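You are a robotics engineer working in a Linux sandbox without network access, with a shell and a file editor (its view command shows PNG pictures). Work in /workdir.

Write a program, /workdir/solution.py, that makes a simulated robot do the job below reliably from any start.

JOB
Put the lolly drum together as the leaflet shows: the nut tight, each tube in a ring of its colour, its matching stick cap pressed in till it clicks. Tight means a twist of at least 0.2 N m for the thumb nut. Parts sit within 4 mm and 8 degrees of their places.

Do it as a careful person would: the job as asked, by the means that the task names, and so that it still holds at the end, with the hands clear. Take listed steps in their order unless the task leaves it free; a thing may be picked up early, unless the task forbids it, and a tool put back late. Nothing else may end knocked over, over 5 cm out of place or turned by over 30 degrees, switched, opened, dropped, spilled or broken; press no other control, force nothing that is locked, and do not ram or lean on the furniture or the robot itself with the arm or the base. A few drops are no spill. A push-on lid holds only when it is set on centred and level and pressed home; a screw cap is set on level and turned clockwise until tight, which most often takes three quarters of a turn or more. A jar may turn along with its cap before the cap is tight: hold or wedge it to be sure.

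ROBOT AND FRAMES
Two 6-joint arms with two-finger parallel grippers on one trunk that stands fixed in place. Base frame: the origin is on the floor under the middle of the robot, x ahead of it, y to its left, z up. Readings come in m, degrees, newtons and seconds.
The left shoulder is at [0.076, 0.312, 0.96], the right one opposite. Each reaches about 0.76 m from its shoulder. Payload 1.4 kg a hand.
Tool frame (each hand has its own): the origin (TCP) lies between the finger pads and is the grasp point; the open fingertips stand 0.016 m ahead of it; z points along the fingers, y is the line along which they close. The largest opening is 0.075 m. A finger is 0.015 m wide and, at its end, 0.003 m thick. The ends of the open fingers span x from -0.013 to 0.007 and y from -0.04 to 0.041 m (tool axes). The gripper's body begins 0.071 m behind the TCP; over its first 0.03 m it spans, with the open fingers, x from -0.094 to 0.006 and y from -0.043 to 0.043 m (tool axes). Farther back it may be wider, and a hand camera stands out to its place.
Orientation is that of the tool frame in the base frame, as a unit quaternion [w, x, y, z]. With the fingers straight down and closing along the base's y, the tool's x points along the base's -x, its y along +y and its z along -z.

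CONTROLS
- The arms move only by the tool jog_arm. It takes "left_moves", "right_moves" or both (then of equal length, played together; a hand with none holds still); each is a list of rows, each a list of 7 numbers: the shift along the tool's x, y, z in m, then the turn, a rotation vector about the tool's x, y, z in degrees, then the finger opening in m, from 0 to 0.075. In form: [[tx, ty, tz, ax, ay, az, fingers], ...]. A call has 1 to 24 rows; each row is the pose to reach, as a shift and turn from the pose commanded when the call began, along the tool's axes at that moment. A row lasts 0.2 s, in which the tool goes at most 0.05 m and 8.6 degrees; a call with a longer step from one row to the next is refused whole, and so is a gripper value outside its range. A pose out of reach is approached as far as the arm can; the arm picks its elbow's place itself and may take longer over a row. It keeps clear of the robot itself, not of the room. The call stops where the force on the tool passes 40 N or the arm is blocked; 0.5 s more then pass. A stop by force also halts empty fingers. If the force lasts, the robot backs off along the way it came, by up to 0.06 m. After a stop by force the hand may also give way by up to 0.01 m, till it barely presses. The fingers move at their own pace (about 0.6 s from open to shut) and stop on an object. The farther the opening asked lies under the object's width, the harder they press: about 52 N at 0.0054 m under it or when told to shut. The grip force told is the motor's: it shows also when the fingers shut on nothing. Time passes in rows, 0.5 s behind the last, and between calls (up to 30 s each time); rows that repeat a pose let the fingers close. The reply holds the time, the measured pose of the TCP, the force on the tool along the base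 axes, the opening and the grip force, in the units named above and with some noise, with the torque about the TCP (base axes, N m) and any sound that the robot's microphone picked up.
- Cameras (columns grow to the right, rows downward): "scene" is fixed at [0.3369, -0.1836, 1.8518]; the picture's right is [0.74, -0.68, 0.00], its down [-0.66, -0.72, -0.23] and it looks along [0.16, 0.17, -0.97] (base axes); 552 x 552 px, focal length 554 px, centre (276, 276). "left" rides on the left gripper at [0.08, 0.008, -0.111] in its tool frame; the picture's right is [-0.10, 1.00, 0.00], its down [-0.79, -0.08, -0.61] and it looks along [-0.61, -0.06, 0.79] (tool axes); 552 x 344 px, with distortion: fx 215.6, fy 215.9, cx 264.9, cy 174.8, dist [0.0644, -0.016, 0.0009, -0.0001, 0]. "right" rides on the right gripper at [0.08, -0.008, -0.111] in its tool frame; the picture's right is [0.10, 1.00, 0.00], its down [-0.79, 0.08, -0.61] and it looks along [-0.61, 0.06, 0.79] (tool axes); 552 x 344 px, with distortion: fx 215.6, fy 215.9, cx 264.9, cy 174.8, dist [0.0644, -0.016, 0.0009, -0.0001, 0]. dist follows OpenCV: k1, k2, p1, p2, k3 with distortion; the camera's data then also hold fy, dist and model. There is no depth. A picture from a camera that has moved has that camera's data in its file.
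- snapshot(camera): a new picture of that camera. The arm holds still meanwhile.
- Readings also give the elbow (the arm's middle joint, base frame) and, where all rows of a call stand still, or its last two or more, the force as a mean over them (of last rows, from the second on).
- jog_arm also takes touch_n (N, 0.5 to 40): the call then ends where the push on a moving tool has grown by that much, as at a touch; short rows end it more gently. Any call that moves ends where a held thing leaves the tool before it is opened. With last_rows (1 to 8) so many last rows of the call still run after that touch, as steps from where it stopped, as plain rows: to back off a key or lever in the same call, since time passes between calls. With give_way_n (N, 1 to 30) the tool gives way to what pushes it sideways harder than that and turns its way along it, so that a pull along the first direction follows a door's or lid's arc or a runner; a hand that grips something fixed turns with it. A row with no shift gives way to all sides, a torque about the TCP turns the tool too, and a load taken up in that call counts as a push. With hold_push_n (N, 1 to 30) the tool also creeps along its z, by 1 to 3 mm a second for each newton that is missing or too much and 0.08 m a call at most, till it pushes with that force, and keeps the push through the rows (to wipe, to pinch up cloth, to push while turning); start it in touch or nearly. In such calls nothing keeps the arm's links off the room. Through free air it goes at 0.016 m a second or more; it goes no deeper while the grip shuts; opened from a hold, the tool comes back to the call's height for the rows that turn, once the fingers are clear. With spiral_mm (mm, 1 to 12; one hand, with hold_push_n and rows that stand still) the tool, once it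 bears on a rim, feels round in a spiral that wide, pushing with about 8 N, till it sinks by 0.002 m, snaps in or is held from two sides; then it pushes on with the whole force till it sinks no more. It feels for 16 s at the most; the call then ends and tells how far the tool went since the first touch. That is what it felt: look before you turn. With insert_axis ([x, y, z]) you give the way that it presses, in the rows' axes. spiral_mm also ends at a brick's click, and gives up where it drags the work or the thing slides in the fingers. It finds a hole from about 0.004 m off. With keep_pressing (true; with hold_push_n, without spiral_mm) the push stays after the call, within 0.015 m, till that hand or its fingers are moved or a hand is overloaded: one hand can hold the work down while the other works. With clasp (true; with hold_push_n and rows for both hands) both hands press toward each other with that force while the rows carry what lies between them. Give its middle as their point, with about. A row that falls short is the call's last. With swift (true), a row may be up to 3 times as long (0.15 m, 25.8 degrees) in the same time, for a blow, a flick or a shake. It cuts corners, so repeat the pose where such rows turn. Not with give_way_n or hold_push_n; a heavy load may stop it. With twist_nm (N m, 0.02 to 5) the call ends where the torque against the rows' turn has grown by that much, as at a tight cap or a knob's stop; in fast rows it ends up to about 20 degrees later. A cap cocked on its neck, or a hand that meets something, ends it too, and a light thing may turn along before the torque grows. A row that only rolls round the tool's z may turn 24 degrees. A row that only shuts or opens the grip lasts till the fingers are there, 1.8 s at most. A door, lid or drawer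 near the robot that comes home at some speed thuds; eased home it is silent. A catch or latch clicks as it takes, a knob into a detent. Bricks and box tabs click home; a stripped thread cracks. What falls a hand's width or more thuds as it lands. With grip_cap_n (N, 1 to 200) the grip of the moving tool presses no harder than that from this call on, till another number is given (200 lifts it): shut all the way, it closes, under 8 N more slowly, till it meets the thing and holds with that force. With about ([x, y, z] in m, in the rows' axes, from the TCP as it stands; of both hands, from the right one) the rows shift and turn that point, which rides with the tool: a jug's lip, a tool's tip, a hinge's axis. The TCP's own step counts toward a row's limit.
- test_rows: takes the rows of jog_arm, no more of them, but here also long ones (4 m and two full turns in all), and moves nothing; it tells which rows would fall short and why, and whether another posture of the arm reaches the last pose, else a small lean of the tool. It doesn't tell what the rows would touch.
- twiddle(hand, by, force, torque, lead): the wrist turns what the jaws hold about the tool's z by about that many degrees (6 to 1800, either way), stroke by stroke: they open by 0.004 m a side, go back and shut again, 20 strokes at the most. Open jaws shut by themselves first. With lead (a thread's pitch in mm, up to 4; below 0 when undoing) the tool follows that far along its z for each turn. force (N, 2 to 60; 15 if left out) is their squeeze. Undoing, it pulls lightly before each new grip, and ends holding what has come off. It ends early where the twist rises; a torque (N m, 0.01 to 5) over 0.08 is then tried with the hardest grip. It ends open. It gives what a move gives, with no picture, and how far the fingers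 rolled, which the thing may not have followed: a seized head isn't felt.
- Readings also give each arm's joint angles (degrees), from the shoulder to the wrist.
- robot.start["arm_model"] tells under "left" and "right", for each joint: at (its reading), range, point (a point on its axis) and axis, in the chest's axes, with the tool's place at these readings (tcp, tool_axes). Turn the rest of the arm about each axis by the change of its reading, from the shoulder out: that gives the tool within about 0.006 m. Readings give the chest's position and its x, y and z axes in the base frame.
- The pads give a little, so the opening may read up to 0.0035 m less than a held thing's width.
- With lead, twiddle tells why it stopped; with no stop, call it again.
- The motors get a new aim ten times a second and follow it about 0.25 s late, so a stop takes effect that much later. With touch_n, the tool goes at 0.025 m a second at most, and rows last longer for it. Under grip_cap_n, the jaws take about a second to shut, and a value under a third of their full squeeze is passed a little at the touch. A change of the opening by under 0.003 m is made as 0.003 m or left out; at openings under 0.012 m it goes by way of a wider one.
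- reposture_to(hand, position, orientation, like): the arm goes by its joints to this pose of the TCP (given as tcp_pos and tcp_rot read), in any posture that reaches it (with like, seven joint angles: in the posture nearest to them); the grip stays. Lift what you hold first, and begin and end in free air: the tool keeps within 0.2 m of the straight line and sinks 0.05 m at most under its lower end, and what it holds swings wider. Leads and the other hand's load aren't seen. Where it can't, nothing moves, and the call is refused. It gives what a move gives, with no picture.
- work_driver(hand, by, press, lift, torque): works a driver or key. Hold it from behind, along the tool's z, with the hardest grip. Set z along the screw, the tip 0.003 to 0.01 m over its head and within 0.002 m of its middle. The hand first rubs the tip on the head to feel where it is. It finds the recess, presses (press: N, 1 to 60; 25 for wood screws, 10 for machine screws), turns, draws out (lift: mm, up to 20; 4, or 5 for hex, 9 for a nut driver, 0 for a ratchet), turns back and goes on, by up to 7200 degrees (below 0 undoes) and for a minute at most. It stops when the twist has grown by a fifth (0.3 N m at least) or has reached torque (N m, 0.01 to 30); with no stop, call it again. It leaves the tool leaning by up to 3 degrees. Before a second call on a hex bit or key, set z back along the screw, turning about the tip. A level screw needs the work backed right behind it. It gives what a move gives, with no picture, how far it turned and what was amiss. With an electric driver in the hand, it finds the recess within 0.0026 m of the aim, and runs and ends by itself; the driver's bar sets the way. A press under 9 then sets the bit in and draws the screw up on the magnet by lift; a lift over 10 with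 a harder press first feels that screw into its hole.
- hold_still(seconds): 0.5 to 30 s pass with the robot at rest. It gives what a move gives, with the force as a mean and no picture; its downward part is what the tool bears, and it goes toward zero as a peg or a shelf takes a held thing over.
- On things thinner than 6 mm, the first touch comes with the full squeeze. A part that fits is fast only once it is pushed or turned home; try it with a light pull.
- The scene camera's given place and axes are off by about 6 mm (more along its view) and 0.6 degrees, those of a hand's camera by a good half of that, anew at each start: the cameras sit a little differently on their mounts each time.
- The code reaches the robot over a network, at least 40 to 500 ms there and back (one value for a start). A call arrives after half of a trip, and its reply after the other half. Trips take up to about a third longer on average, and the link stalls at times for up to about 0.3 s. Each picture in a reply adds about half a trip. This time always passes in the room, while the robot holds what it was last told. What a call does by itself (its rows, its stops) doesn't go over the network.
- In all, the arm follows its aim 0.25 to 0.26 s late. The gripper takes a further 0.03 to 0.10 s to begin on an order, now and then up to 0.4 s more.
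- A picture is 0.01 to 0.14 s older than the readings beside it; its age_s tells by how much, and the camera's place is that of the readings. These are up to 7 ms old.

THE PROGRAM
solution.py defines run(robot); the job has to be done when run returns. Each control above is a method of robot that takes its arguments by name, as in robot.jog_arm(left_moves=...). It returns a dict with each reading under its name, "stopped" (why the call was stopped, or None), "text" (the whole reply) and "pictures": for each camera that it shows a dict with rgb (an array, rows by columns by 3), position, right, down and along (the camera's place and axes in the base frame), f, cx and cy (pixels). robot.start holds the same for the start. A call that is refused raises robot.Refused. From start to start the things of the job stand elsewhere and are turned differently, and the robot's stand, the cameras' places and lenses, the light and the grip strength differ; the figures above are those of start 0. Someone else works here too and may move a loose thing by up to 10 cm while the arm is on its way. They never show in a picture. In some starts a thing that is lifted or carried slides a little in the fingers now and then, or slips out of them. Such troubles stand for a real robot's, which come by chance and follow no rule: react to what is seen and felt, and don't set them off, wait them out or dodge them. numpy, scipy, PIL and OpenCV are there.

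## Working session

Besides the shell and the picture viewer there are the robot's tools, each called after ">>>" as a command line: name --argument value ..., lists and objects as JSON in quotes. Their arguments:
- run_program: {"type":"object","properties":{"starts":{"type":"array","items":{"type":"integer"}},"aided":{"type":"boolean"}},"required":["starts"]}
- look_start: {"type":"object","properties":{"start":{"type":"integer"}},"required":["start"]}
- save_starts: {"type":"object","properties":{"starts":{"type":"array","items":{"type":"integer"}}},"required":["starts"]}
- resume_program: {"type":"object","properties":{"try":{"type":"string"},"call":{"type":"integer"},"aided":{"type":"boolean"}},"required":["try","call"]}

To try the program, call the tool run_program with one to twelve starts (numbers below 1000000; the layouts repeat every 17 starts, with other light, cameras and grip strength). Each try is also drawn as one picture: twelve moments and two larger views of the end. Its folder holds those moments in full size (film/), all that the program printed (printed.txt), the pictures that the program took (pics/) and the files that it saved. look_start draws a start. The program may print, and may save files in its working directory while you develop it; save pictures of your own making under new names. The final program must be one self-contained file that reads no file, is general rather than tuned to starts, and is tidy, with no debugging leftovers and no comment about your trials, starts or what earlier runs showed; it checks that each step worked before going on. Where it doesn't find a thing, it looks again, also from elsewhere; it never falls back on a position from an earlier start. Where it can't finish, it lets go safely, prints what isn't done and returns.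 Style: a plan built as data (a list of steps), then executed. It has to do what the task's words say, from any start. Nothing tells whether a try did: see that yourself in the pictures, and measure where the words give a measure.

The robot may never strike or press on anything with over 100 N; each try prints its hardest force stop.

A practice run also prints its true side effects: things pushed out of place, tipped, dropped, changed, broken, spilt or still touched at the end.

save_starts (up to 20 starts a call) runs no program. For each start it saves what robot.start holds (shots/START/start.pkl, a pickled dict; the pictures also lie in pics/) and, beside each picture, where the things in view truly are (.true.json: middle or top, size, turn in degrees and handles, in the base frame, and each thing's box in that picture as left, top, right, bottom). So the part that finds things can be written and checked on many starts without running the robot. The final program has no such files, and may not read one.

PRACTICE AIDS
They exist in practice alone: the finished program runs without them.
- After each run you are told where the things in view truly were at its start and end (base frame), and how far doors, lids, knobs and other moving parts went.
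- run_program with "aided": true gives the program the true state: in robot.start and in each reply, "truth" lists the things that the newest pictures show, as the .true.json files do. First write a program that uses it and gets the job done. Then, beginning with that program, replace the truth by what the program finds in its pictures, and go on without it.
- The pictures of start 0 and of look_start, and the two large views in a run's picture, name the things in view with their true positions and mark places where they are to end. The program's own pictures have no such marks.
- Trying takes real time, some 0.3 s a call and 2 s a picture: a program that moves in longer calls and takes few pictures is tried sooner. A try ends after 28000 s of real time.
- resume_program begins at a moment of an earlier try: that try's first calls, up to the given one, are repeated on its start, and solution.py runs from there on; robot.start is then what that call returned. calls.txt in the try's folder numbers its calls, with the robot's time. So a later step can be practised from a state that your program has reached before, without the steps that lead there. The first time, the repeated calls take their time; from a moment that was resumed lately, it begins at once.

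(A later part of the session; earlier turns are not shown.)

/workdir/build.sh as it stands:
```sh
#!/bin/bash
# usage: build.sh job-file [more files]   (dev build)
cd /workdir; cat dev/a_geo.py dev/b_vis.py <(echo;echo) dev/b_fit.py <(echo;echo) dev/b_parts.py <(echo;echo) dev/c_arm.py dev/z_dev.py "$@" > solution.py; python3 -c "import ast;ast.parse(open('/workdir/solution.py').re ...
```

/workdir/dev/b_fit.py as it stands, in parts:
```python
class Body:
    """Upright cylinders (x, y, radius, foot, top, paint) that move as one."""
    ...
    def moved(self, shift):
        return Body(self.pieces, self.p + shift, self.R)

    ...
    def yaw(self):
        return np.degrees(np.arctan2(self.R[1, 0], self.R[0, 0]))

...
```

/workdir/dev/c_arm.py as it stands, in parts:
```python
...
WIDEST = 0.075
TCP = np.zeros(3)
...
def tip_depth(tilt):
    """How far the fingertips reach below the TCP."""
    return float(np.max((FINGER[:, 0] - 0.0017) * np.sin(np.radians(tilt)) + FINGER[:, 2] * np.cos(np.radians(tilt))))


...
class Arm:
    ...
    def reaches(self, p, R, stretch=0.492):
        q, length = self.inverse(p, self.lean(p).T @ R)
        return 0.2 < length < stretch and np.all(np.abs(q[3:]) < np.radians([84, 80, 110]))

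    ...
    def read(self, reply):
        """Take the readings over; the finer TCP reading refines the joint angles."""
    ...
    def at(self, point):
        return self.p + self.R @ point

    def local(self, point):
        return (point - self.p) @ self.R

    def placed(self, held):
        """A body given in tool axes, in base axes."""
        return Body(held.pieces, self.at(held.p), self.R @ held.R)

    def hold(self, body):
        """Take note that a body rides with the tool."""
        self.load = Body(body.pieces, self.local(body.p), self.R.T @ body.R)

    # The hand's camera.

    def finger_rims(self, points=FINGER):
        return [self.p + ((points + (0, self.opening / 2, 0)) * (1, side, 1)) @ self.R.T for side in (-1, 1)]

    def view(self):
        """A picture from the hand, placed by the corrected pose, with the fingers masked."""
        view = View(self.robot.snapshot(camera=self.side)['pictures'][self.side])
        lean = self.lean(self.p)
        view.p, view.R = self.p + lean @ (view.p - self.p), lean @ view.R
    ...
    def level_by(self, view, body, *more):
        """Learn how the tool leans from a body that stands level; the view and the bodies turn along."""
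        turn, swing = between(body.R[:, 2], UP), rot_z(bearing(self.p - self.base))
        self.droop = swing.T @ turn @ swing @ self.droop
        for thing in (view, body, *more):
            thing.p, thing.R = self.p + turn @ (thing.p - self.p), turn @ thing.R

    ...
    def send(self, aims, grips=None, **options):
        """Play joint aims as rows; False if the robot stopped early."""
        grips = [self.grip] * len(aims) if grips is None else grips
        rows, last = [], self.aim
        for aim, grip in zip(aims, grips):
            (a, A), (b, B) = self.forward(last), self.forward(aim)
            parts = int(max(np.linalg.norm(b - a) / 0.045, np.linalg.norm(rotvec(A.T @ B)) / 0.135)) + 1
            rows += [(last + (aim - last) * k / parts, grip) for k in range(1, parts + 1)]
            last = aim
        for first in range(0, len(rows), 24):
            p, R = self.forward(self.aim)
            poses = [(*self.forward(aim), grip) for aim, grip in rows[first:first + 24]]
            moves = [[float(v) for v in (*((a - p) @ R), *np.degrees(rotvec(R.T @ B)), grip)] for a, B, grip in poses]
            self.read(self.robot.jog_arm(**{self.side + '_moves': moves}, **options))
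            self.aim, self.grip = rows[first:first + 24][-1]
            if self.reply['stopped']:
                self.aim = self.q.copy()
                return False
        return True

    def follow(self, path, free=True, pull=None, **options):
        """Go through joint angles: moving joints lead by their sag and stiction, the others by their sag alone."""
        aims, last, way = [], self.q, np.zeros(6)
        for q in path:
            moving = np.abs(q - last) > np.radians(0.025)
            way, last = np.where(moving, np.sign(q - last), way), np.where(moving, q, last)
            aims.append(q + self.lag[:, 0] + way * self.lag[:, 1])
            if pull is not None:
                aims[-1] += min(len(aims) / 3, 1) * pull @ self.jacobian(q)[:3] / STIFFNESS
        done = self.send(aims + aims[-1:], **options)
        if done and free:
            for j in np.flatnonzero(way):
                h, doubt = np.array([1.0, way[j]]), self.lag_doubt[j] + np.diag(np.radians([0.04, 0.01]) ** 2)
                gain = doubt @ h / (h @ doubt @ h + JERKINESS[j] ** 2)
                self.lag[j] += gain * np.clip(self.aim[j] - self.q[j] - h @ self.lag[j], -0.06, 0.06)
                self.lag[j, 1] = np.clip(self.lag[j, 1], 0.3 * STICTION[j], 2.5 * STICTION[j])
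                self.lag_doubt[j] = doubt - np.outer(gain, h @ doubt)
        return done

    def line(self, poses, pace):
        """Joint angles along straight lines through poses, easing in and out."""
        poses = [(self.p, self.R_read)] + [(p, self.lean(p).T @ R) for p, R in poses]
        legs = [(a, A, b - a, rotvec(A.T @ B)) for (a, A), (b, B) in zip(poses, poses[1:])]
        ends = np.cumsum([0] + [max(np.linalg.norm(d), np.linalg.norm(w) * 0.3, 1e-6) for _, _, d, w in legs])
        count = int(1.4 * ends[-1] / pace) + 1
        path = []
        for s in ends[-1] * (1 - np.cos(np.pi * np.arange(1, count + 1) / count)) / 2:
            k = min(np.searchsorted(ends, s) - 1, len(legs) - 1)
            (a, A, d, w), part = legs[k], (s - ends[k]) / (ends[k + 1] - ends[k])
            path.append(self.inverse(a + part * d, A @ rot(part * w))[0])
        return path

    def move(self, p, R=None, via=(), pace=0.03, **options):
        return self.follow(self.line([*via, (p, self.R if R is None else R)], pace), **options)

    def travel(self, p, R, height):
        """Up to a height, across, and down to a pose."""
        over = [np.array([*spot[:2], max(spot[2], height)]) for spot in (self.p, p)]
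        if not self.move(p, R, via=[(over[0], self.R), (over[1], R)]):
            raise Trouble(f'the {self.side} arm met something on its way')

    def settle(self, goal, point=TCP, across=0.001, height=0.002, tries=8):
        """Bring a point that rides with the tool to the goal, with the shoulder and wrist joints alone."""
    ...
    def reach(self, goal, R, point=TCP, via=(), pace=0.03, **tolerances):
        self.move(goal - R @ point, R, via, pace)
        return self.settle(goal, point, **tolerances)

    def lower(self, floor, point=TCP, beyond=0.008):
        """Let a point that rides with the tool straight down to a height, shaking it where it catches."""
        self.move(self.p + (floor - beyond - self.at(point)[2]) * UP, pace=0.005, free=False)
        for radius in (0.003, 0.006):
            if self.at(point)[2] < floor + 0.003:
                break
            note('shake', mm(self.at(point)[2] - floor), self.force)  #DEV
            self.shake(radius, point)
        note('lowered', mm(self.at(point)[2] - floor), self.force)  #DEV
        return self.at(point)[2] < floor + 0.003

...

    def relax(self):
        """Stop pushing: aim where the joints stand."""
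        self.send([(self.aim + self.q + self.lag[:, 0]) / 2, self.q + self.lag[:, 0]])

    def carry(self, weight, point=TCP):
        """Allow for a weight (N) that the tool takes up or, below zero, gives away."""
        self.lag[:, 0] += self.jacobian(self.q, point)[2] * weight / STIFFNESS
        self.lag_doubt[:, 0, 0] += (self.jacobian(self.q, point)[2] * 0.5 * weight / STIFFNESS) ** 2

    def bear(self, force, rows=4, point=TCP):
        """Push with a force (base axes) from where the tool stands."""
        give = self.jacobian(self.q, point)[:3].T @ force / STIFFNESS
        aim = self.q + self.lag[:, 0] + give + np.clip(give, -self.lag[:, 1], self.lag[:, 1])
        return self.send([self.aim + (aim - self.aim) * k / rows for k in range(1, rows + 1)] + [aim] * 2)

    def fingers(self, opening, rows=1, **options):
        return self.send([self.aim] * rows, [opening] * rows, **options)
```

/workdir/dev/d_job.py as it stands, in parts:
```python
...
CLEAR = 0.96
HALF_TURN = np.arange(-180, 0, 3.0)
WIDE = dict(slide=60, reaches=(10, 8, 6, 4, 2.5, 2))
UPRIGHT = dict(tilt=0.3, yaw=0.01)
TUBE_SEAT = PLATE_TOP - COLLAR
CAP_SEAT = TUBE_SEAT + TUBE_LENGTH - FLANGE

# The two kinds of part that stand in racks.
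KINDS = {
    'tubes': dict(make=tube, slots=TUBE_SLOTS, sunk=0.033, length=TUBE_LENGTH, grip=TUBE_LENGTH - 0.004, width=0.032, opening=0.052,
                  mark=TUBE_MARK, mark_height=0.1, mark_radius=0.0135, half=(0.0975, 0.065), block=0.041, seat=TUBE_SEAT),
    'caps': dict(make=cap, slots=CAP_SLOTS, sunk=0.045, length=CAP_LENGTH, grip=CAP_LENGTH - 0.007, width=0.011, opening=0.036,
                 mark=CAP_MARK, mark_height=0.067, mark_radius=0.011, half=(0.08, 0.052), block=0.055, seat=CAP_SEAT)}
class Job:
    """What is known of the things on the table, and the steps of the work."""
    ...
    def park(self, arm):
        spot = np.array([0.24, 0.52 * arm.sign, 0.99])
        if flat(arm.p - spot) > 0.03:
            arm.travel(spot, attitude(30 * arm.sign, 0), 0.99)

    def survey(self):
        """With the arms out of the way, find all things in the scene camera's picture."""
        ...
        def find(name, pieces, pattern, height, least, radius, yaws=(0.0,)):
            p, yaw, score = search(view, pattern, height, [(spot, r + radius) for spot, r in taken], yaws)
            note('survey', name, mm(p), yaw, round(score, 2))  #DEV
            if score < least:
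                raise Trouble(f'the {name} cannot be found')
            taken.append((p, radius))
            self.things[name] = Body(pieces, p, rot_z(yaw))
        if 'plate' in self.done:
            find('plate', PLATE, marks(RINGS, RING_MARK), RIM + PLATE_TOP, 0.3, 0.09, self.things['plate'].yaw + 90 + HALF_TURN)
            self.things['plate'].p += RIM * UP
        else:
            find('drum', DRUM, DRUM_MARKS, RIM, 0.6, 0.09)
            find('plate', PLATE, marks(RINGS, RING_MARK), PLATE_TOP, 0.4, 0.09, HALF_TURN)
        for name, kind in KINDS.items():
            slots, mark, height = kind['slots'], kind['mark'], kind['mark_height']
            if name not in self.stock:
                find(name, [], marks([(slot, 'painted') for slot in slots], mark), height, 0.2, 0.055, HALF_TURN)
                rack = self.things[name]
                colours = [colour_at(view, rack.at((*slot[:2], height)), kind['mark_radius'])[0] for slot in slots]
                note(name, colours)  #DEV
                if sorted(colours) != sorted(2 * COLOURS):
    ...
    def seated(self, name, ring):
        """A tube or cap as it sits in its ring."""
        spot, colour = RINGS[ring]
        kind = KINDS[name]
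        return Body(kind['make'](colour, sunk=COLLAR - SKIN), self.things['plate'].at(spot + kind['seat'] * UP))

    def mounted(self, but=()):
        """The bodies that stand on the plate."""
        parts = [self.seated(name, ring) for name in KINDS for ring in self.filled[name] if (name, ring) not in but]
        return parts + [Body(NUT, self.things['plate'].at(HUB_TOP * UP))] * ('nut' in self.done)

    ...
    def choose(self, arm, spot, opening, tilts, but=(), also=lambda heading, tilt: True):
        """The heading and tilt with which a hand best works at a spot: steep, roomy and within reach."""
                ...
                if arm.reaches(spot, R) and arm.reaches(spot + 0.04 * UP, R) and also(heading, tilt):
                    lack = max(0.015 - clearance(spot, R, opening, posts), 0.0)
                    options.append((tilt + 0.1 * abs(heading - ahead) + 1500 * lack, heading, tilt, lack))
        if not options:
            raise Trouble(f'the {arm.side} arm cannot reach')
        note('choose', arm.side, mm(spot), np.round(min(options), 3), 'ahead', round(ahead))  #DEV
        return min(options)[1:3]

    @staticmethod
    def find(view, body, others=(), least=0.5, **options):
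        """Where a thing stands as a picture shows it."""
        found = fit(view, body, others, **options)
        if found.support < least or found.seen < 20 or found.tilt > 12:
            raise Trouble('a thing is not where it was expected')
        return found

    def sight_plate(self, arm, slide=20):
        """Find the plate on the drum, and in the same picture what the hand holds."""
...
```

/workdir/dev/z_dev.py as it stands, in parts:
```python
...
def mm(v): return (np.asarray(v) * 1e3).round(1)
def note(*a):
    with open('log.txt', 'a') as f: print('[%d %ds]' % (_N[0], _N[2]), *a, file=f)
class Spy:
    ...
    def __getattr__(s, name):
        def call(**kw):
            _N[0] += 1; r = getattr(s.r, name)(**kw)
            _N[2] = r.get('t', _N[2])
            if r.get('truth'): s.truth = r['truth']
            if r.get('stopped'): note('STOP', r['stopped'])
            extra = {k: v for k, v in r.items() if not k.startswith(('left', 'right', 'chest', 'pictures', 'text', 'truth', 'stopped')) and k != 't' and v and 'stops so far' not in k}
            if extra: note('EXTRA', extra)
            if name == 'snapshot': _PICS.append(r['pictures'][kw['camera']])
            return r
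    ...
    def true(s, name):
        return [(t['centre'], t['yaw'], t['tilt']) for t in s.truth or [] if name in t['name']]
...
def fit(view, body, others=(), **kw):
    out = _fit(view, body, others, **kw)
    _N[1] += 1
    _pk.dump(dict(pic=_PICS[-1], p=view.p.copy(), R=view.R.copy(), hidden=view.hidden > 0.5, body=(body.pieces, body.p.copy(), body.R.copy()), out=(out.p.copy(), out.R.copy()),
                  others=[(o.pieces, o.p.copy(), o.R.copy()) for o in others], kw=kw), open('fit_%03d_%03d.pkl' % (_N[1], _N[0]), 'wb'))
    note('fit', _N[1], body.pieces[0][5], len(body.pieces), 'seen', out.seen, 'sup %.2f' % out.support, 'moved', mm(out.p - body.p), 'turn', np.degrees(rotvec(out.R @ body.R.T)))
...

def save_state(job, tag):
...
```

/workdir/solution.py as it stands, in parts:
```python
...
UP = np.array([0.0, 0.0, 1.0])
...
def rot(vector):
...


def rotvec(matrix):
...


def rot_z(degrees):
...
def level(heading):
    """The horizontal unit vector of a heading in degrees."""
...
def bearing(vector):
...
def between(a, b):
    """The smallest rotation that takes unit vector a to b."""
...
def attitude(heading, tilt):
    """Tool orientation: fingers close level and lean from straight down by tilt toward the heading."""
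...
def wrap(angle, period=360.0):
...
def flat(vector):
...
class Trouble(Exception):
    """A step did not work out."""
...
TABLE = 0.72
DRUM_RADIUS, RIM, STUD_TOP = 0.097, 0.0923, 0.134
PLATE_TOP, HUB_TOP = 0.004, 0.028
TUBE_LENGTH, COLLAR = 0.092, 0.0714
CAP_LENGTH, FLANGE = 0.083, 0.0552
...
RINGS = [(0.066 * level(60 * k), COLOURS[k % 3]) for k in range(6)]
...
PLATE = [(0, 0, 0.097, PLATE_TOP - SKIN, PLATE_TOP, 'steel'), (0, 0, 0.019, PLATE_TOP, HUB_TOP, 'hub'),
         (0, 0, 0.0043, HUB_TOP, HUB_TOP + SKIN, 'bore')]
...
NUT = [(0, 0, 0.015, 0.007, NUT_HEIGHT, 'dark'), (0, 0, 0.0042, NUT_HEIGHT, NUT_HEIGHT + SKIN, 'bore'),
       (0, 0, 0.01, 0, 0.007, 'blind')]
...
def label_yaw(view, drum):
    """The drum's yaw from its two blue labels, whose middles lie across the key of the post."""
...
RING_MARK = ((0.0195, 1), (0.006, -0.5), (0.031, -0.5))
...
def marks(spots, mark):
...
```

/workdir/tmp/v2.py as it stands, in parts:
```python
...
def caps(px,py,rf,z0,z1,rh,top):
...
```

View /workdir/tmp/a.png

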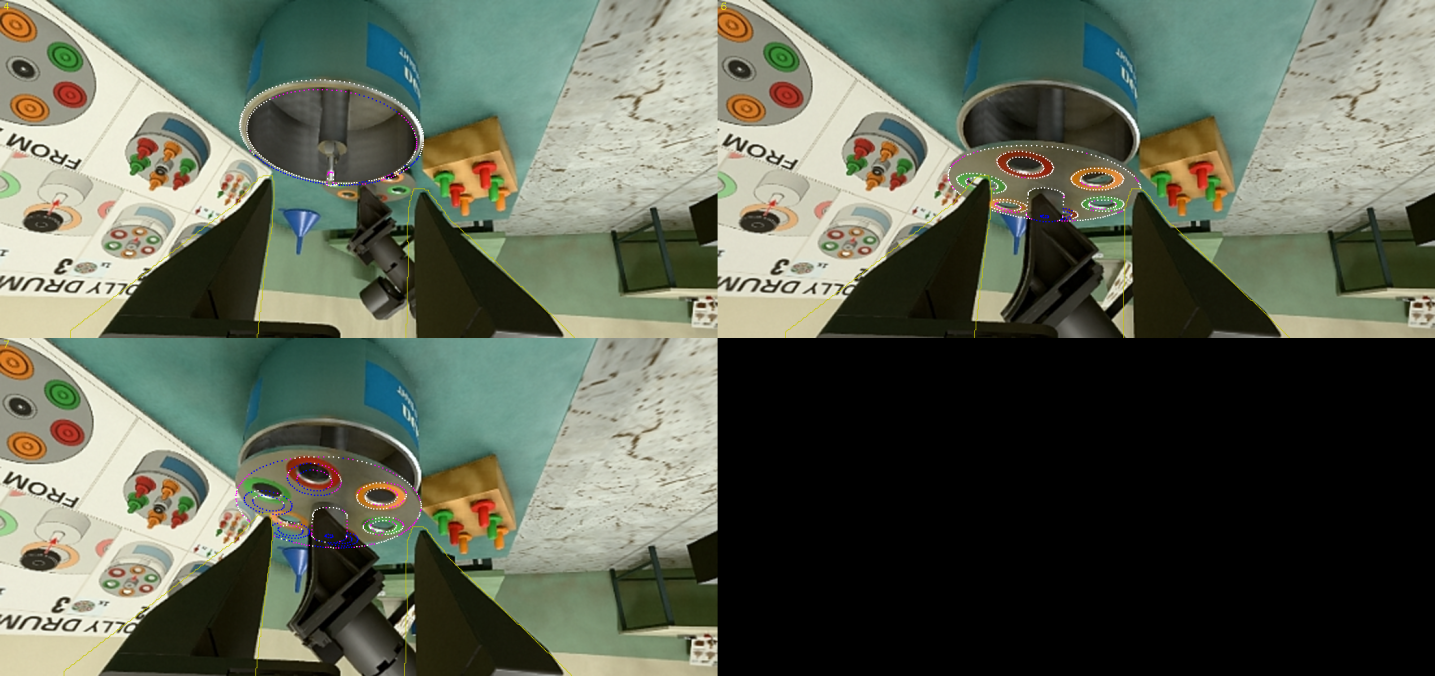

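```bash
cd /workdir
python3 - <<'EOF'
s=open('/workdir/dev/c_arm.py').read()
s=s.replace("parts = int(max(np.linalg.norm(b - a) / 0.045, np.linalg.norm(rotvec(A.T @ B)) / 0.135)) + 1","parts = int(max(np.linalg.norm(b - a) / 0.047, np.linalg.norm(rotvec(A.T @ B)) / 0.145)) + 1")
s=s.replace("aims[-1] += min(len(aims) / 3, 1) * pull","aims[-1] += min(len(aims) / min(len(path), 3), 1) * pull")
s=s.replace('''        count = int(1.4 * ends[-1] / pace) + 1
        path = []
        for s in ends[-1] * (1 - np.cos(np.pi * np.arange(1, count + 1) / count)) / 2:
''','''        count = int(min(1.6 * ends[-1] / pace, ends[-1] / pace + 2)) + 1
        steps, path = np.cumsum([min(k + 1, count - k, 3) for k in range(count)]), []
        for s in ends[-1] * steps / steps[-1]:
''')
old=s[s.index("    def lower("):s.index("    def relax(")]
s=s.replace(old,'''    def lower(self, floor, point=TCP, beyond=0.004, pace=0.005):
        """Let a point that rides with the tool straight down to a height; False if it catches on the way."""
        self.move(self.p + (floor - beyond - self.at(point)[2]) * UP, pace=pace, free=False)
        note('lowered', mm(self.at(point)[2] - floor), self.force)  #DEV
        return self.at(point)[2] < floor + 0.003

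''')
open('/workdir/dev/c_arm.py','w').write(s)

s=open('/workdir/dev/b_fit.py').read()
s+='''

def locate(view, guesses, others=(), least=0.5, **options):
    """Where a thing stands: the first guess is fitted, and if that matches poorly, all are, searching wider."""
    found = fit(view, guesses[0], others, **options)
    if found.support < least + 0.15:
        wider = {**options, 'slide': max(options.get('slide', 0), 24), 'reaches': (10, 8, 6, 4, 2.5, 2)}
        found = max([found] + [fit(view, guess, others, **wider) for guess in guesses], key=lambda body: body.support)
    if found.support < least or found.seen < 15:
        raise Trouble('a thing is not where it was expected')
    return found
'''
open('/workdir/dev/b_fit.py','w').write(s)
EOF
python3 - <<'EOF'
s=open('/workdir/dev/d_job.py').read()
a=s.index("    @staticmethod\n    def find(view")
head=s[:a]
head=head.replace("CAP_SEAT = TUBE_SEAT + TUBE_LENGTH - FLANGE\n","CAP_SEAT = TUBE_SEAT + TUBE_LENGTH - FLANGE\nTIGHT = 0.42\n\n# Where a part is set down anew after it has caught, in units of the step.\nDITHER = [np.zeros(3), np.zeros(3)] + [level(135 * k) * (1 + k // 4 * 0.6) for k in range(16)]\n")
head=head.replace("""            find('plate', PLATE, marks(RINGS, RING_MARK), PLATE_TOP, 0.4, 0.09, HALF_TURN)""","""            if self.left.load is None:
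                find('plate', PLATE, marks(RINGS, RING_MARK), PLATE_TOP, 0.4, 0.09, HALF_TURN)""")
body='''    def sight_load(self, arm, view):
        """Find what the hand holds, which may have slid or turned in the fingers."""
        load, pivot = arm.load, np.zeros(3)
        guesses = [arm.placed(Body(load.pieces, turn @ load.p, turn @ load.R))
                   for turn in (rot([0, np.radians(angle), 0]) for angle in (0, -10, 10))]
        found = locate(view, guesses, least=0.35, slide=10, shift=(0.004,) * 3, tilt=1.5, yaw=0.01)
        note('in hand', mm(arm.local(found.p) - load.p), round(found.tilt, 1))  #DEV
        return found

    def sight_plate(self, arm, slide=20):
        """Find the plate on the drum, and in the same picture what the hand holds."""
        view, plate = arm.view(), self.things['plate']
        held = [] if arm.load is None else [self.sight_load(arm, view)]
        guesses = [Body(PLATE, plate.p, rot_z(turn) @ plate.R) for turn in (0, -16, 16, -32, -48, -64)]
        plate = locate(view, guesses, held + self.mounted(), 0.58, slide=slide, reaches=(8, 6, 4, 2.5, 2))
        arm.level_by(view, plate, *held)
        self.things['plate'] = plate
        if held:
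            arm.hold(held[0])
        return view

    # Handling.

    def grasp(self, arm, body, grip, R, width, others=(), **options):
        """From just above a thing, come down on it by sight and shut the fingers with the TCP at grip."""
        arm.move(body.p + grip + 0.022 * UP, R, pace=0.02)
        view = arm.view()
        body = locate(view, [body], others, 0.35, slide=12, **options)
        if 'tilt' not in options:
            arm.level_by(view, body)
        arm.reach(body.p + grip, R, pace=0.008, across=0.0015, height=0.0015)
        arm.fingers(0.0)
        note('shut', mm(arm.p - body.p - grip), arm.opening, arm.force)  #DEV
        if abs(arm.opening - width) > 0.004:
            raise Trouble('the fingers did not close on the part')
        arm.hold(body.moved(-arm.R[:, 1] * arm.local(body.p + grip)[1]))

    @staticmethod
    def lift(arm, height):
        if not arm.move(arm.p + height * UP, pace=0.012):
            raise Trouble('the part did not come up with the hand')

    @staticmethod
    def let_go(arm, opening, rise=0.05):
        arm.load = None
        arm.relax()
        arm.fingers(opening)
        arm.move(arm.p + rise * UP, pace=0.02)

    def recover(self):
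        """After a mishap: keep what is still held, free the hands otherwise, and look over the table."""
        for arm in (self.left, self.right):
            if arm.load is None or arm.opening < 0.005:
                if arm.grip < 0.01:
                    self.let_go(arm, min(arm.opening + 0.02, WIDEST), 0.03)
        self.survey()

    # The plate.

    def watch_drum(self):
        """Set the right camera beside the drum and find the drum with its yaw."""
        arm, drum = self.right, self.things['drum']
        heading = bearing(drum.p - arm.base) + 30
        spot, arm.grip = drum.p + 0.21 * UP - 0.15 * level(heading), WIDEST
        if flat(arm.p - spot) > 0.04:
            arm.travel(spot, attitude(heading, 36), CLEAR)
        view = arm.view()
        drum = locate(view, [drum], least=0.35, yaw=0.01, **WIDE)
        arm.level_by(view, drum)
        drum.R = rot_z(label_yaw(view, drum))
        self.things['drum'] = drum
        return drum

    def take_plate(self):
        arm, plate, drum = self.left, self.things['plate'], self.watch_drum()
        grip, turn = (HUB_TOP - 0.004) * UP, wrap(drum.yaw - plate.yaw, 180)
        heading, tilt = self.choose(arm, plate.p + grip, 0.06, range(24, 56, 2),
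                                    also=lambda h, t: arm.reaches(drum.p + grip + (STUD_TOP + 0.02) * UP, attitude(h + turn, t)))
        R, arm.grip = attitude(heading, tilt), WIDEST
        arm.travel(plate.p + grip + 0.065 * UP - 0.02 * level(heading), R, CLEAR)
        view = arm.view()
        plate = locate(view, [plate], least=0.6, **WIDE)
        arm.level_by(view, plate)
        arm.grip = 0.06
        self.grasp(arm, plate, grip, R, 0.038)
        arm.carry(3.0)
        self.lift(arm, 0.03)

    def fit_plate(self):
        arm = self.left
        if arm.load is None:
            self.take_plate()
        drum, held = self.watch_drum(), arm.load
        R = rot_z(wrap(drum.yaw - arm.placed(held).yaw, 180)) @ between(arm.placed(held).R[:, 2], UP) @ arm.R
        arm.travel(drum.at((0, 0, STUD_TOP + 0.025)) - R @ held.p, R, TABLE + STUD_TOP + 0.055)
        seen, slide, catches, nudges = arm.placed(held), 40, 0, 0
        for _ in range(30):
            seen = locate(self.right.view(), [seen], least=0.45, slide=slide, reaches=(8, 6, 4, 2.5, 2))
            off = seen.p - drum.at((0, 0, RIM))
            note('plate off', mm(off), np.degrees(rotvec(rot_z(seen.yaw + wrap(drum.yaw - seen.yaw, 180)) @ seen.R.T)), self.robot.true('plate'), self.robot.true('lolly drum'))  #DEV
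            if off[2] < 0.004 and flat(off) < 0.005:
                break
            # The plate hovers over the stud's tip, then over the mouth of its own bore, then over the key.
            hover, below, leeway = next(stage for stage in ((0.048, 0.031, 0.0015), (0.030, 0.015, 0.0008), (0.016, -0.002, 0.003))
                                        if off[2] > stage[1] + 0.003 or stage[1] < 0)
            keyed = below < 0
            miss = (off - (0 if keyed else 0.0012) * DITHER[catches]) * (1, 1, 0) + (off[2] - hover) * UP
            twist = rot_z(seen.yaw + wrap(drum.yaw - seen.yaw, 180) + 3 * keyed * DITHER[catches][0]) @ seen.R.T
            before, slide = arm.placed(held), 12
            if (flat(miss) > leeway or abs(miss[2]) > 0.004 or np.linalg.norm(rotvec(twist)) > np.radians(2)) and nudges < 3:
                arm.reach(before.p - miss, twist @ arm.R, held.p, pace=0.01, across=0.8 * leeway, height=0.002, tries=2 if keyed else 6)
                nudges += 1
            else:
                passed = arm.lower(before.p[2] - off[2] + below, held.p, beyond=0.006 if keyed else 0.001)
                catches, nudges = 0 if passed else min(catches + 1, len(DITHER) - 1), 0
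            if arm.opening < 0.02:
                raise Trouble('the plate has left the hand')
            after = arm.placed(held)
            seen = Body(PLATE, seen.p + after.p - before.p, after.R @ before.R.T @ seen.R)
        else:
            raise Trouble('the plate does not go down over the post')
        self.things['plate'] = Body(PLATE, arm.placed(held).p, rot_z(seen.yaw))
        arm.carry(-3.0)
        self.let_go(arm, 0.06)
        self.done.add('plate')
        self.park(self.right)

    # The nut.

    def take_nut(self):
        arm, nut = self.left, self.things['nut']
        stud = self.things['plate'].at((STUD_TOP - RIM) * UP)
        heading, tilt = self.choose(arm, nut.p + 0.018 * UP, 0.05, range(16, 56, 2),
                                    also=lambda h, t: arm.reaches(stud + 0.045 * UP, attitude(bearing(stud - arm.base), t)))
        R, grip, arm.grip = attitude(heading, tilt), (tip_depth(tilt) + 0.004) * UP - 0.004 * level(heading), 0.05
        arm.travel(nut.p + grip + 0.065 * UP - 0.02 * level(heading), R, CLEAR)
        nut = locate(arm.view(), [nut], least=0.35, **WIDE, **UPRIGHT)
        self.grasp(arm, nut, grip, R, 0.029, **UPRIGHT)
        self.lift(arm, 0.02)

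    def start_nut(self):
        arm = self.left
        if arm.load is None:
            self.take_nut()
        stud = self.things['plate'].at((STUD_TOP - RIM) * UP)
        R = attitude(bearing(stud - arm.base), arm.slant())
        arm.travel(stud + 0.022 * UP - R @ arm.load.p, R, 0.9)
        catches = nudges = 0
        for look in range(20):
            self.sight_plate(arm, 10 if look else 60)
            stud = self.things['plate'].at((STUD_TOP - RIM) * UP)
            hover = stud + 0.005 * UP + 0.0012 * DITHER[catches]
            miss = arm.at(arm.load.p) - hover
            note('nut off', mm(miss), self.robot.true('nut'), self.robot.true('plate'))  #DEV
            if (flat(miss) > 0.001 or abs(miss[2]) > 0.003) and nudges < 3:
                arm.reach(hover, R, arm.load.p, pace=0.008, across=0.0007)
                nudges += 1
            elif arm.lower(stud[2] - 0.007, arm.load.p, beyond=0.007):
                break
            else:
                catches, nudges = catches + 1, 0
        else:
            raise Trouble('the nut does not go on the stud')
        self.done.add('nut')
        self.let_go(arm, 0.06, 0.005)

    def berth(self):
        """Where the drum is best worked on: near both arms, and reached without touching a rack."""
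        start, best = self.things['plate'].p, (np.inf, None)
        for x in np.arange(0.47, max(start[0], 0.47) + 0.005, 0.005):
            for y in np.arange(-0.06, 0.16, 0.005):
                path = np.linspace(start, (x, y, start[2]), 12)[3:]
                gap = min(np.linalg.norm(np.maximum(np.abs((path - self.things[name].p) @ self.things[name].R)[:, :2] - kind['half'], 0), axis=1).min()
                          for name, kind in KINDS.items()) - DRUM_RADIUS
                cost = max(flat(path[-1] - arm.base) for arm in (self.left, self.right)) + 6 * max(0.02 - gap, 0.0)
                best = min(best, (cost, path[-1], gap), key=lambda option: option[0])
        note('berth', mm(best[1]), mm(best[2]))  #DEV
        return best[1]

    def pull_drum(self):
        arm, plate = self.left, self.things['plate']
        shift = self.berth() - plate.p
        if flat(shift) < 0.02:
            return
        heading, tilt = self.choose(arm, plate.at(0.03 * UP), 0.06, range(16, 56, 2))
        R, arm.grip = attitude(heading, tilt), 0.06
        if np.linalg.norm(arm.p - plate.p) > 0.08:
            arm.travel(plate.at(0.09 * UP), R, CLEAR)
            self.sight_plate(arm, 60)
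            plate = self.things['plate']
        arm.reach(plate.at((PLATE_TOP + tip_depth(tilt) + 0.006) * UP), R, pace=0.01, across=0.002)
        arm.fingers(0.0)
        note('hub', arm.opening)  #DEV
        if abs(arm.opening - 0.038) > 0.004:
            raise Trouble('the fingers did not close on the hub')
        start, goal = arm.p.copy(), arm.p + shift
        for force in (8.0, 12.0, 16.0):
            way = (goal - arm.p) * (1, 1, 0)
            if way @ shift < 0.012 * flat(shift):
                break
            arm.move(goal, R, pace=0.012, free=False, pull=force * way / flat(way))
            note('pulled', mm(arm.p - goal), arm.force, np.degrees(rotvec(arm.R @ R.T)))  #DEV
        self.things['plate'] = plate.moved((arm.p - start) * (1, 1, 0))
        self.let_go(arm, 0.06, 0.06)

    def sweep(self, spot):
        """The tilt and the headings, clockwise, of a long stroke round a spot."""
        arm, options = self.left, []
        ahead = bearing(spot - arm.base)
        for tilt in range(8, 50, 2):
            ends = []
            for way in (1, -1):
                turn = 0
                while turn < 80 and all(arm.reaches(spot + rise * UP, attitude(ahead + way * (turn + 5), tilt)) for rise in (0, 0.015)):
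                    turn += 5
                ends.append(ahead + way * turn)
            options.append((ends[0] - ends[1] - 1.5 * tilt, tilt, *ends))
        note('sweep', np.round(max(options)))  #DEV
        return max(options)[1:]

    def nut_gap(self, slide):
        """How far the nut stands above the hub."""
        view = self.sight_plate(self.left, slide)
        hub = self.things['plate'].at(HUB_TOP * UP)
        nut = locate(view, [Body(NUT, hub + 0.003 * UP)], least=0.25, shift=(0.0005, 0.0005, 0.004), **UPRIGHT)
        note('nut gap', mm(nut.p - hub), round(self.things['plate'].yaw, 1), self.robot.true('nut'), self.robot.true('lolly drum'))  #DEV
        return nut.p[2] - hub[2]

    def tighten_nut(self):
        arm = self.left
        tilt, first, last = self.sweep(self.things['plate'].at((HUB_TOP + 0.022) * UP))
        arm.grip = 0.05
        arm.travel(self.things['plate'].at((HUB_TOP + 0.055) * UP), attitude(first, tilt), 0.9)
        gap, headings = self.nut_gap(60), np.linspace(first, last, 11)
        knurl = attitude(0, tilt).T @ np.array([0.003, 0, -0.008])
        for stroke in range(30):
            spot = self.things['plate'].at((HUB_TOP + max(gap, 0.0) + tip_depth(tilt) - 0.004) * UP)
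            poses = [(spot - attitude(h, tilt) @ knurl, attitude(h, tilt)) for h in headings]
            arm.reach(spot, poses[0][1], knurl, pace=0.015, across=0.002, height=0.0015)
            arm.fingers(0.0)
            o = arm.opening  #DEV
            span = 10 if gap > 0.001 else 2
            for k in range(1, 11, span):
                arm.move(*poses[k + span - 1], via=poses[k:k + span - 1], pace=0.04, free=False)
                note('stroke', stroke, o, mm(arm.at(knurl) - spot), np.degrees(rotvec(arm.R @ poses[k + span - 1][1].T)), arm.force, arm.torque * 100)  #DEV
                twist = arm.torque[2]
                if twist > TIGHT or arm.opening < 0.02:
                    break
            arm.relax()
            arm.fingers(0.05)
            back = [pose for pose, h in zip(poses, headings) if wrap(h - bearing(-arm.R[:, 0])) > 5][::-1] or poses[:1]
            arm.move(*back[-1], via=back[:-1], pace=0.04)
            gap = self.nut_gap(15)
            if twist > TIGHT and gap < 0.002:
                break
        else:
            raise Trouble('the nut does not get tight')
        arm.move(arm.p + 0.04 * UP)

    # Tubes and caps.

    def fetch(self, arm, name, colour, seat):
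        """Take a part of this colour from its rack, held so that it can go to its seat."""
        kind, rack = KINDS[name], self.rack(name)
        slots = [k for k, paint in self.stock[name].items() if paint == colour]
        if not slots:
            raise Trouble(f'none of the {colour} {name} is left')
        slot = min(slots, key=lambda k: flat(rack.at(kind['slots'][k]) - arm.base))
        top, goal = rack.at(kind['slots'][slot]) + kind['grip'] * UP, seat + kind['grip'] * UP
        ahead = bearing(top - arm.base)
        _, tilt = self.choose(arm, goal, kind['opening'], range(14, 56, 2), also=lambda h, t: (
            arm.reaches(goal + 0.085 * UP, attitude(h, t)) and arm.reaches(top + 0.07 * UP, attitude(ahead, t))))
        heading, _ = self.choose(arm, top, kind['opening'], [tilt], [(name, slot)])
        R, grip, arm.grip = attitude(heading, tilt), kind['grip'] * UP - 0.002 * level(heading), kind['opening']
        arm.travel(top + 0.06 * UP - 0.01 * level(heading), R, CLEAR)
        view = arm.view()
        many = len(self.stock[name]) > 3
        rack = locate(view, [rack], least=0.35, **WIDE, **({} if many else dict(tilt=0.3, yaw=2.0)))
        if many:
            arm.level_by(view, rack)
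        self.things[name] = rack
        rest = [self.rack(name, slot)] if len(self.stock[name]) > 1 else []
        part = Body(kind['make'](colour, sunk=kind['sunk']), rack.at(kind['slots'][slot]))
        self.grasp(arm, part, grip, R, kind['width'], rest, shift=(0.004, 0.004, 0.003), **UPRIGHT)
        arm.load.pieces = kind['make'](colour)
        self.lift(arm, kind['sunk'] + 0.015)
        del self.stock[name][slot]

    def bring(self, arm, name):
        """Carry a part to the farthest ring that lacks one; gives the ring."""
        rings = [k for k in (self.filled['tubes'] if name == 'caps' else range(6)) if k not in self.filled[name]
                 and (arm.load is None or RINGS[k][1] == arm.load.pieces[0][5])]
        if not rings:
            raise Trouble('no ring is ready for it')
        ring = max(rings, key=lambda k: flat(self.things['plate'].at(RINGS[k][0]) - arm.base))
        kind, seat = KINDS[name], self.seated(name, ring).p
        self.park(self.left if arm is self.right else self.right)
        if arm.load is None:
            self.fetch(arm, name, RINGS[ring][1], seat)
        heading, tilt = self.choose(arm, seat + kind['grip'] * UP, kind['opening'], [arm.slant()])
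        R = attitude(heading, tilt)
        arm.travel(self.things['plate'].at(RINGS[ring][0] + 0.06 * UP) - 0.035 * level(heading) - R @ arm.load.p, R, CLEAR)
        return ring

    def set_tube(self):
        arm = self.right
        ring = self.bring(arm, 'tubes')
        catches = nudges = 0
        for look in range(12):
            self.sight_plate(arm, 12 if look else 60)
            hole, held = self.things['plate'].at(RINGS[ring][0] + PLATE_TOP * UP), arm.placed(arm.load)
            hover = hole + 0.006 * UP + 0.002 * DITHER[catches]
            miss = held.p - hover
            note('foot off', mm(miss), self.robot.true(RINGS[ring][1] + ' lolly tube'))  #DEV
            if (flat(miss) > 0.004 or abs(miss[2]) > 0.005) and nudges < 3:
                R = between(held.R[:, 2], UP) @ arm.R
                arm.reach(hover, R, arm.load.p, via=[] if look else [(hole + 0.045 * UP - R @ arm.load.p, R)],
                          pace=0.02, across=0.002, height=0.003)
                nudges += 1
                continue
            arm.settle(hover, arm.load.p, across=0.0015, height=0.004)
            if arm.lower(hole[2] - 0.012, arm.load.p):
                break
            catches, nudges = catches + 1, 0
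        else:
            raise Trouble('the tube does not go into its ring')
        arm.move(hole - (COLLAR - 0.001) * UP - arm.R @ arm.load.p, pace=0.015, free=False)
        note('down', mm(arm.at(arm.load.p) - hole), arm.force)  #DEV
        self.let_go(arm, KINDS['tubes']['opening'])
        self.filled['tubes'].add(ring)
        view = self.sight_plate(arm)
        found = locate(view, [self.seated('tubes', ring)], self.mounted([('tubes', ring)]), 0.35, shift=(0.003,) * 3, **UPRIGHT)
        note('tube sits', mm(found.p - self.seated('tubes', ring).p))  #DEV

    def press_cap(self):
        arm = self.left
        ring = self.bring(arm, 'caps')
        colour, flange = RINGS[ring][1], FLANGE * UP
        for slide, height in ((60, FLANGE + 0.006), (12, 0.018), (12, 0.018), (12, 0.018), (12, None)):
            view = self.sight_plate(arm, slide)
            held = arm.placed(arm.load)
            mouth = locate(view, [self.seated('tubes', ring)], [held] + self.mounted([('tubes', ring)]), 0.3,
                           shift=(0.002, 0.002, 0.0003), **UPRIGHT).at(TUBE_LENGTH * UP)
            off, point = held.at(flange) - mouth, arm.local(held.at(flange))
            note('cap off', mm(off), mm(mouth - self.seated('tubes', ring).at(TUBE_LENGTH * UP)), self.robot.true(colour + ' stick'), self.robot.true(colour + ' lolly tube'))  #DEV
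            if height is None or flat(off) < 0.001 and off[2] < 0.022:
                break
            R = between(held.R[:, 2], UP) @ arm.R
            arm.reach(mouth + height * UP, R, point, via=[(mouth + 0.095 * UP - R @ point, R)] * (slide > 12),
                      pace=0.015, across=0.002 if slide > 12 else 0.0007, height=0.002)
        arm.move(arm.p - (off[2] + 0.003) * UP, pace=0.004, free=False)
        note('cap down', mm(arm.at(point) - mouth), arm.force)  #DEV
        arm.load = None
        for force in (6, 12, 18, 24, 30, 36):
            arm.bear(-force * UP, point=point)
            note('pressed', force, mm(arm.at(point) - mouth), arm.force)  #DEV
            if 'click' in arm.reply['text']:
                break
        self.let_go(arm, KINDS['caps']['opening'], 0.035)
        self.filled['caps'].add(ring)
        view = self.sight_plate(arm)
        found = locate(view, [self.seated('caps', ring)], self.mounted([('caps', ring)]), 0.3, shift=(0.002, 0.002, 0.005), **UPRIGHT)
        note('cap sits', mm(found.p - self.seated('caps', ring).p), self.robot.true(colour + ' stick'))  #DEV
'''
open('/workdir/dev/d_job.py','w').write(head+body)
s=open('/workdir/dev/c_arm.py').read()
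s=s.replace('''    # The hand's camera.
''','''    def slant(self):
        """The tool's tilt at which its load stands upright."""
        return np.degrees(np.arctan2(-self.load.R[0, 2], -self.load.R[2, 2]))

    # The hand's camera.
''')
open('/workdir/dev/c_arm.py','w').write(s)
s=open('/workdir/dev/z_dev.py').read()
s=s.replace("and 'stops so far' not in k}","and 'stops so far' not in k and 'joints allow' not in k}")
open('/workdir/dev/z_dev.py','w').write(s)
EOF
cat > dev/e11.py <<'EOF'
def run(robot):
    robot = Spy(robot); job = Job(robot)
    steps = [Job.survey, Job.fit_plate, Job.start_nut, Job.pull_drum, Job.tighten_nut] + [Job.set_tube] * 6 + [Job.press_cap] * 6
    for k, step in enumerate(steps):
        for attempt in range(3):
            note('=====', k, step.__name__, attempt)
            try:
                if attempt: job.recover()
                step(job); break
            except Trouble as e:
                note('TROUBLE', e); print(k, step.__name__, e)
        else:
            if k < 5: break
        save_state(job, str(k))
    job.park(job.left); job.park(job.right); robot.snapshot(camera='scene')
EOF
./build.sh dev/d_job.py dev/e11.py; python3 - <<'EOF'
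exec(open('/workdir/solution.py').read())
R=attitude(20,33);print(np.degrees(np.arctan2(-R.T[0,2],-R.T[2,2])),[round(tip_depth(t)*1e3,1) for t in (0,12,24,36,48)])
EOF
python3 -m pyflakes solution.py 2>/dev/null | head
```

```text
33.0 [16.1, 16.0, 15.6, 14.5, 12.7]
```

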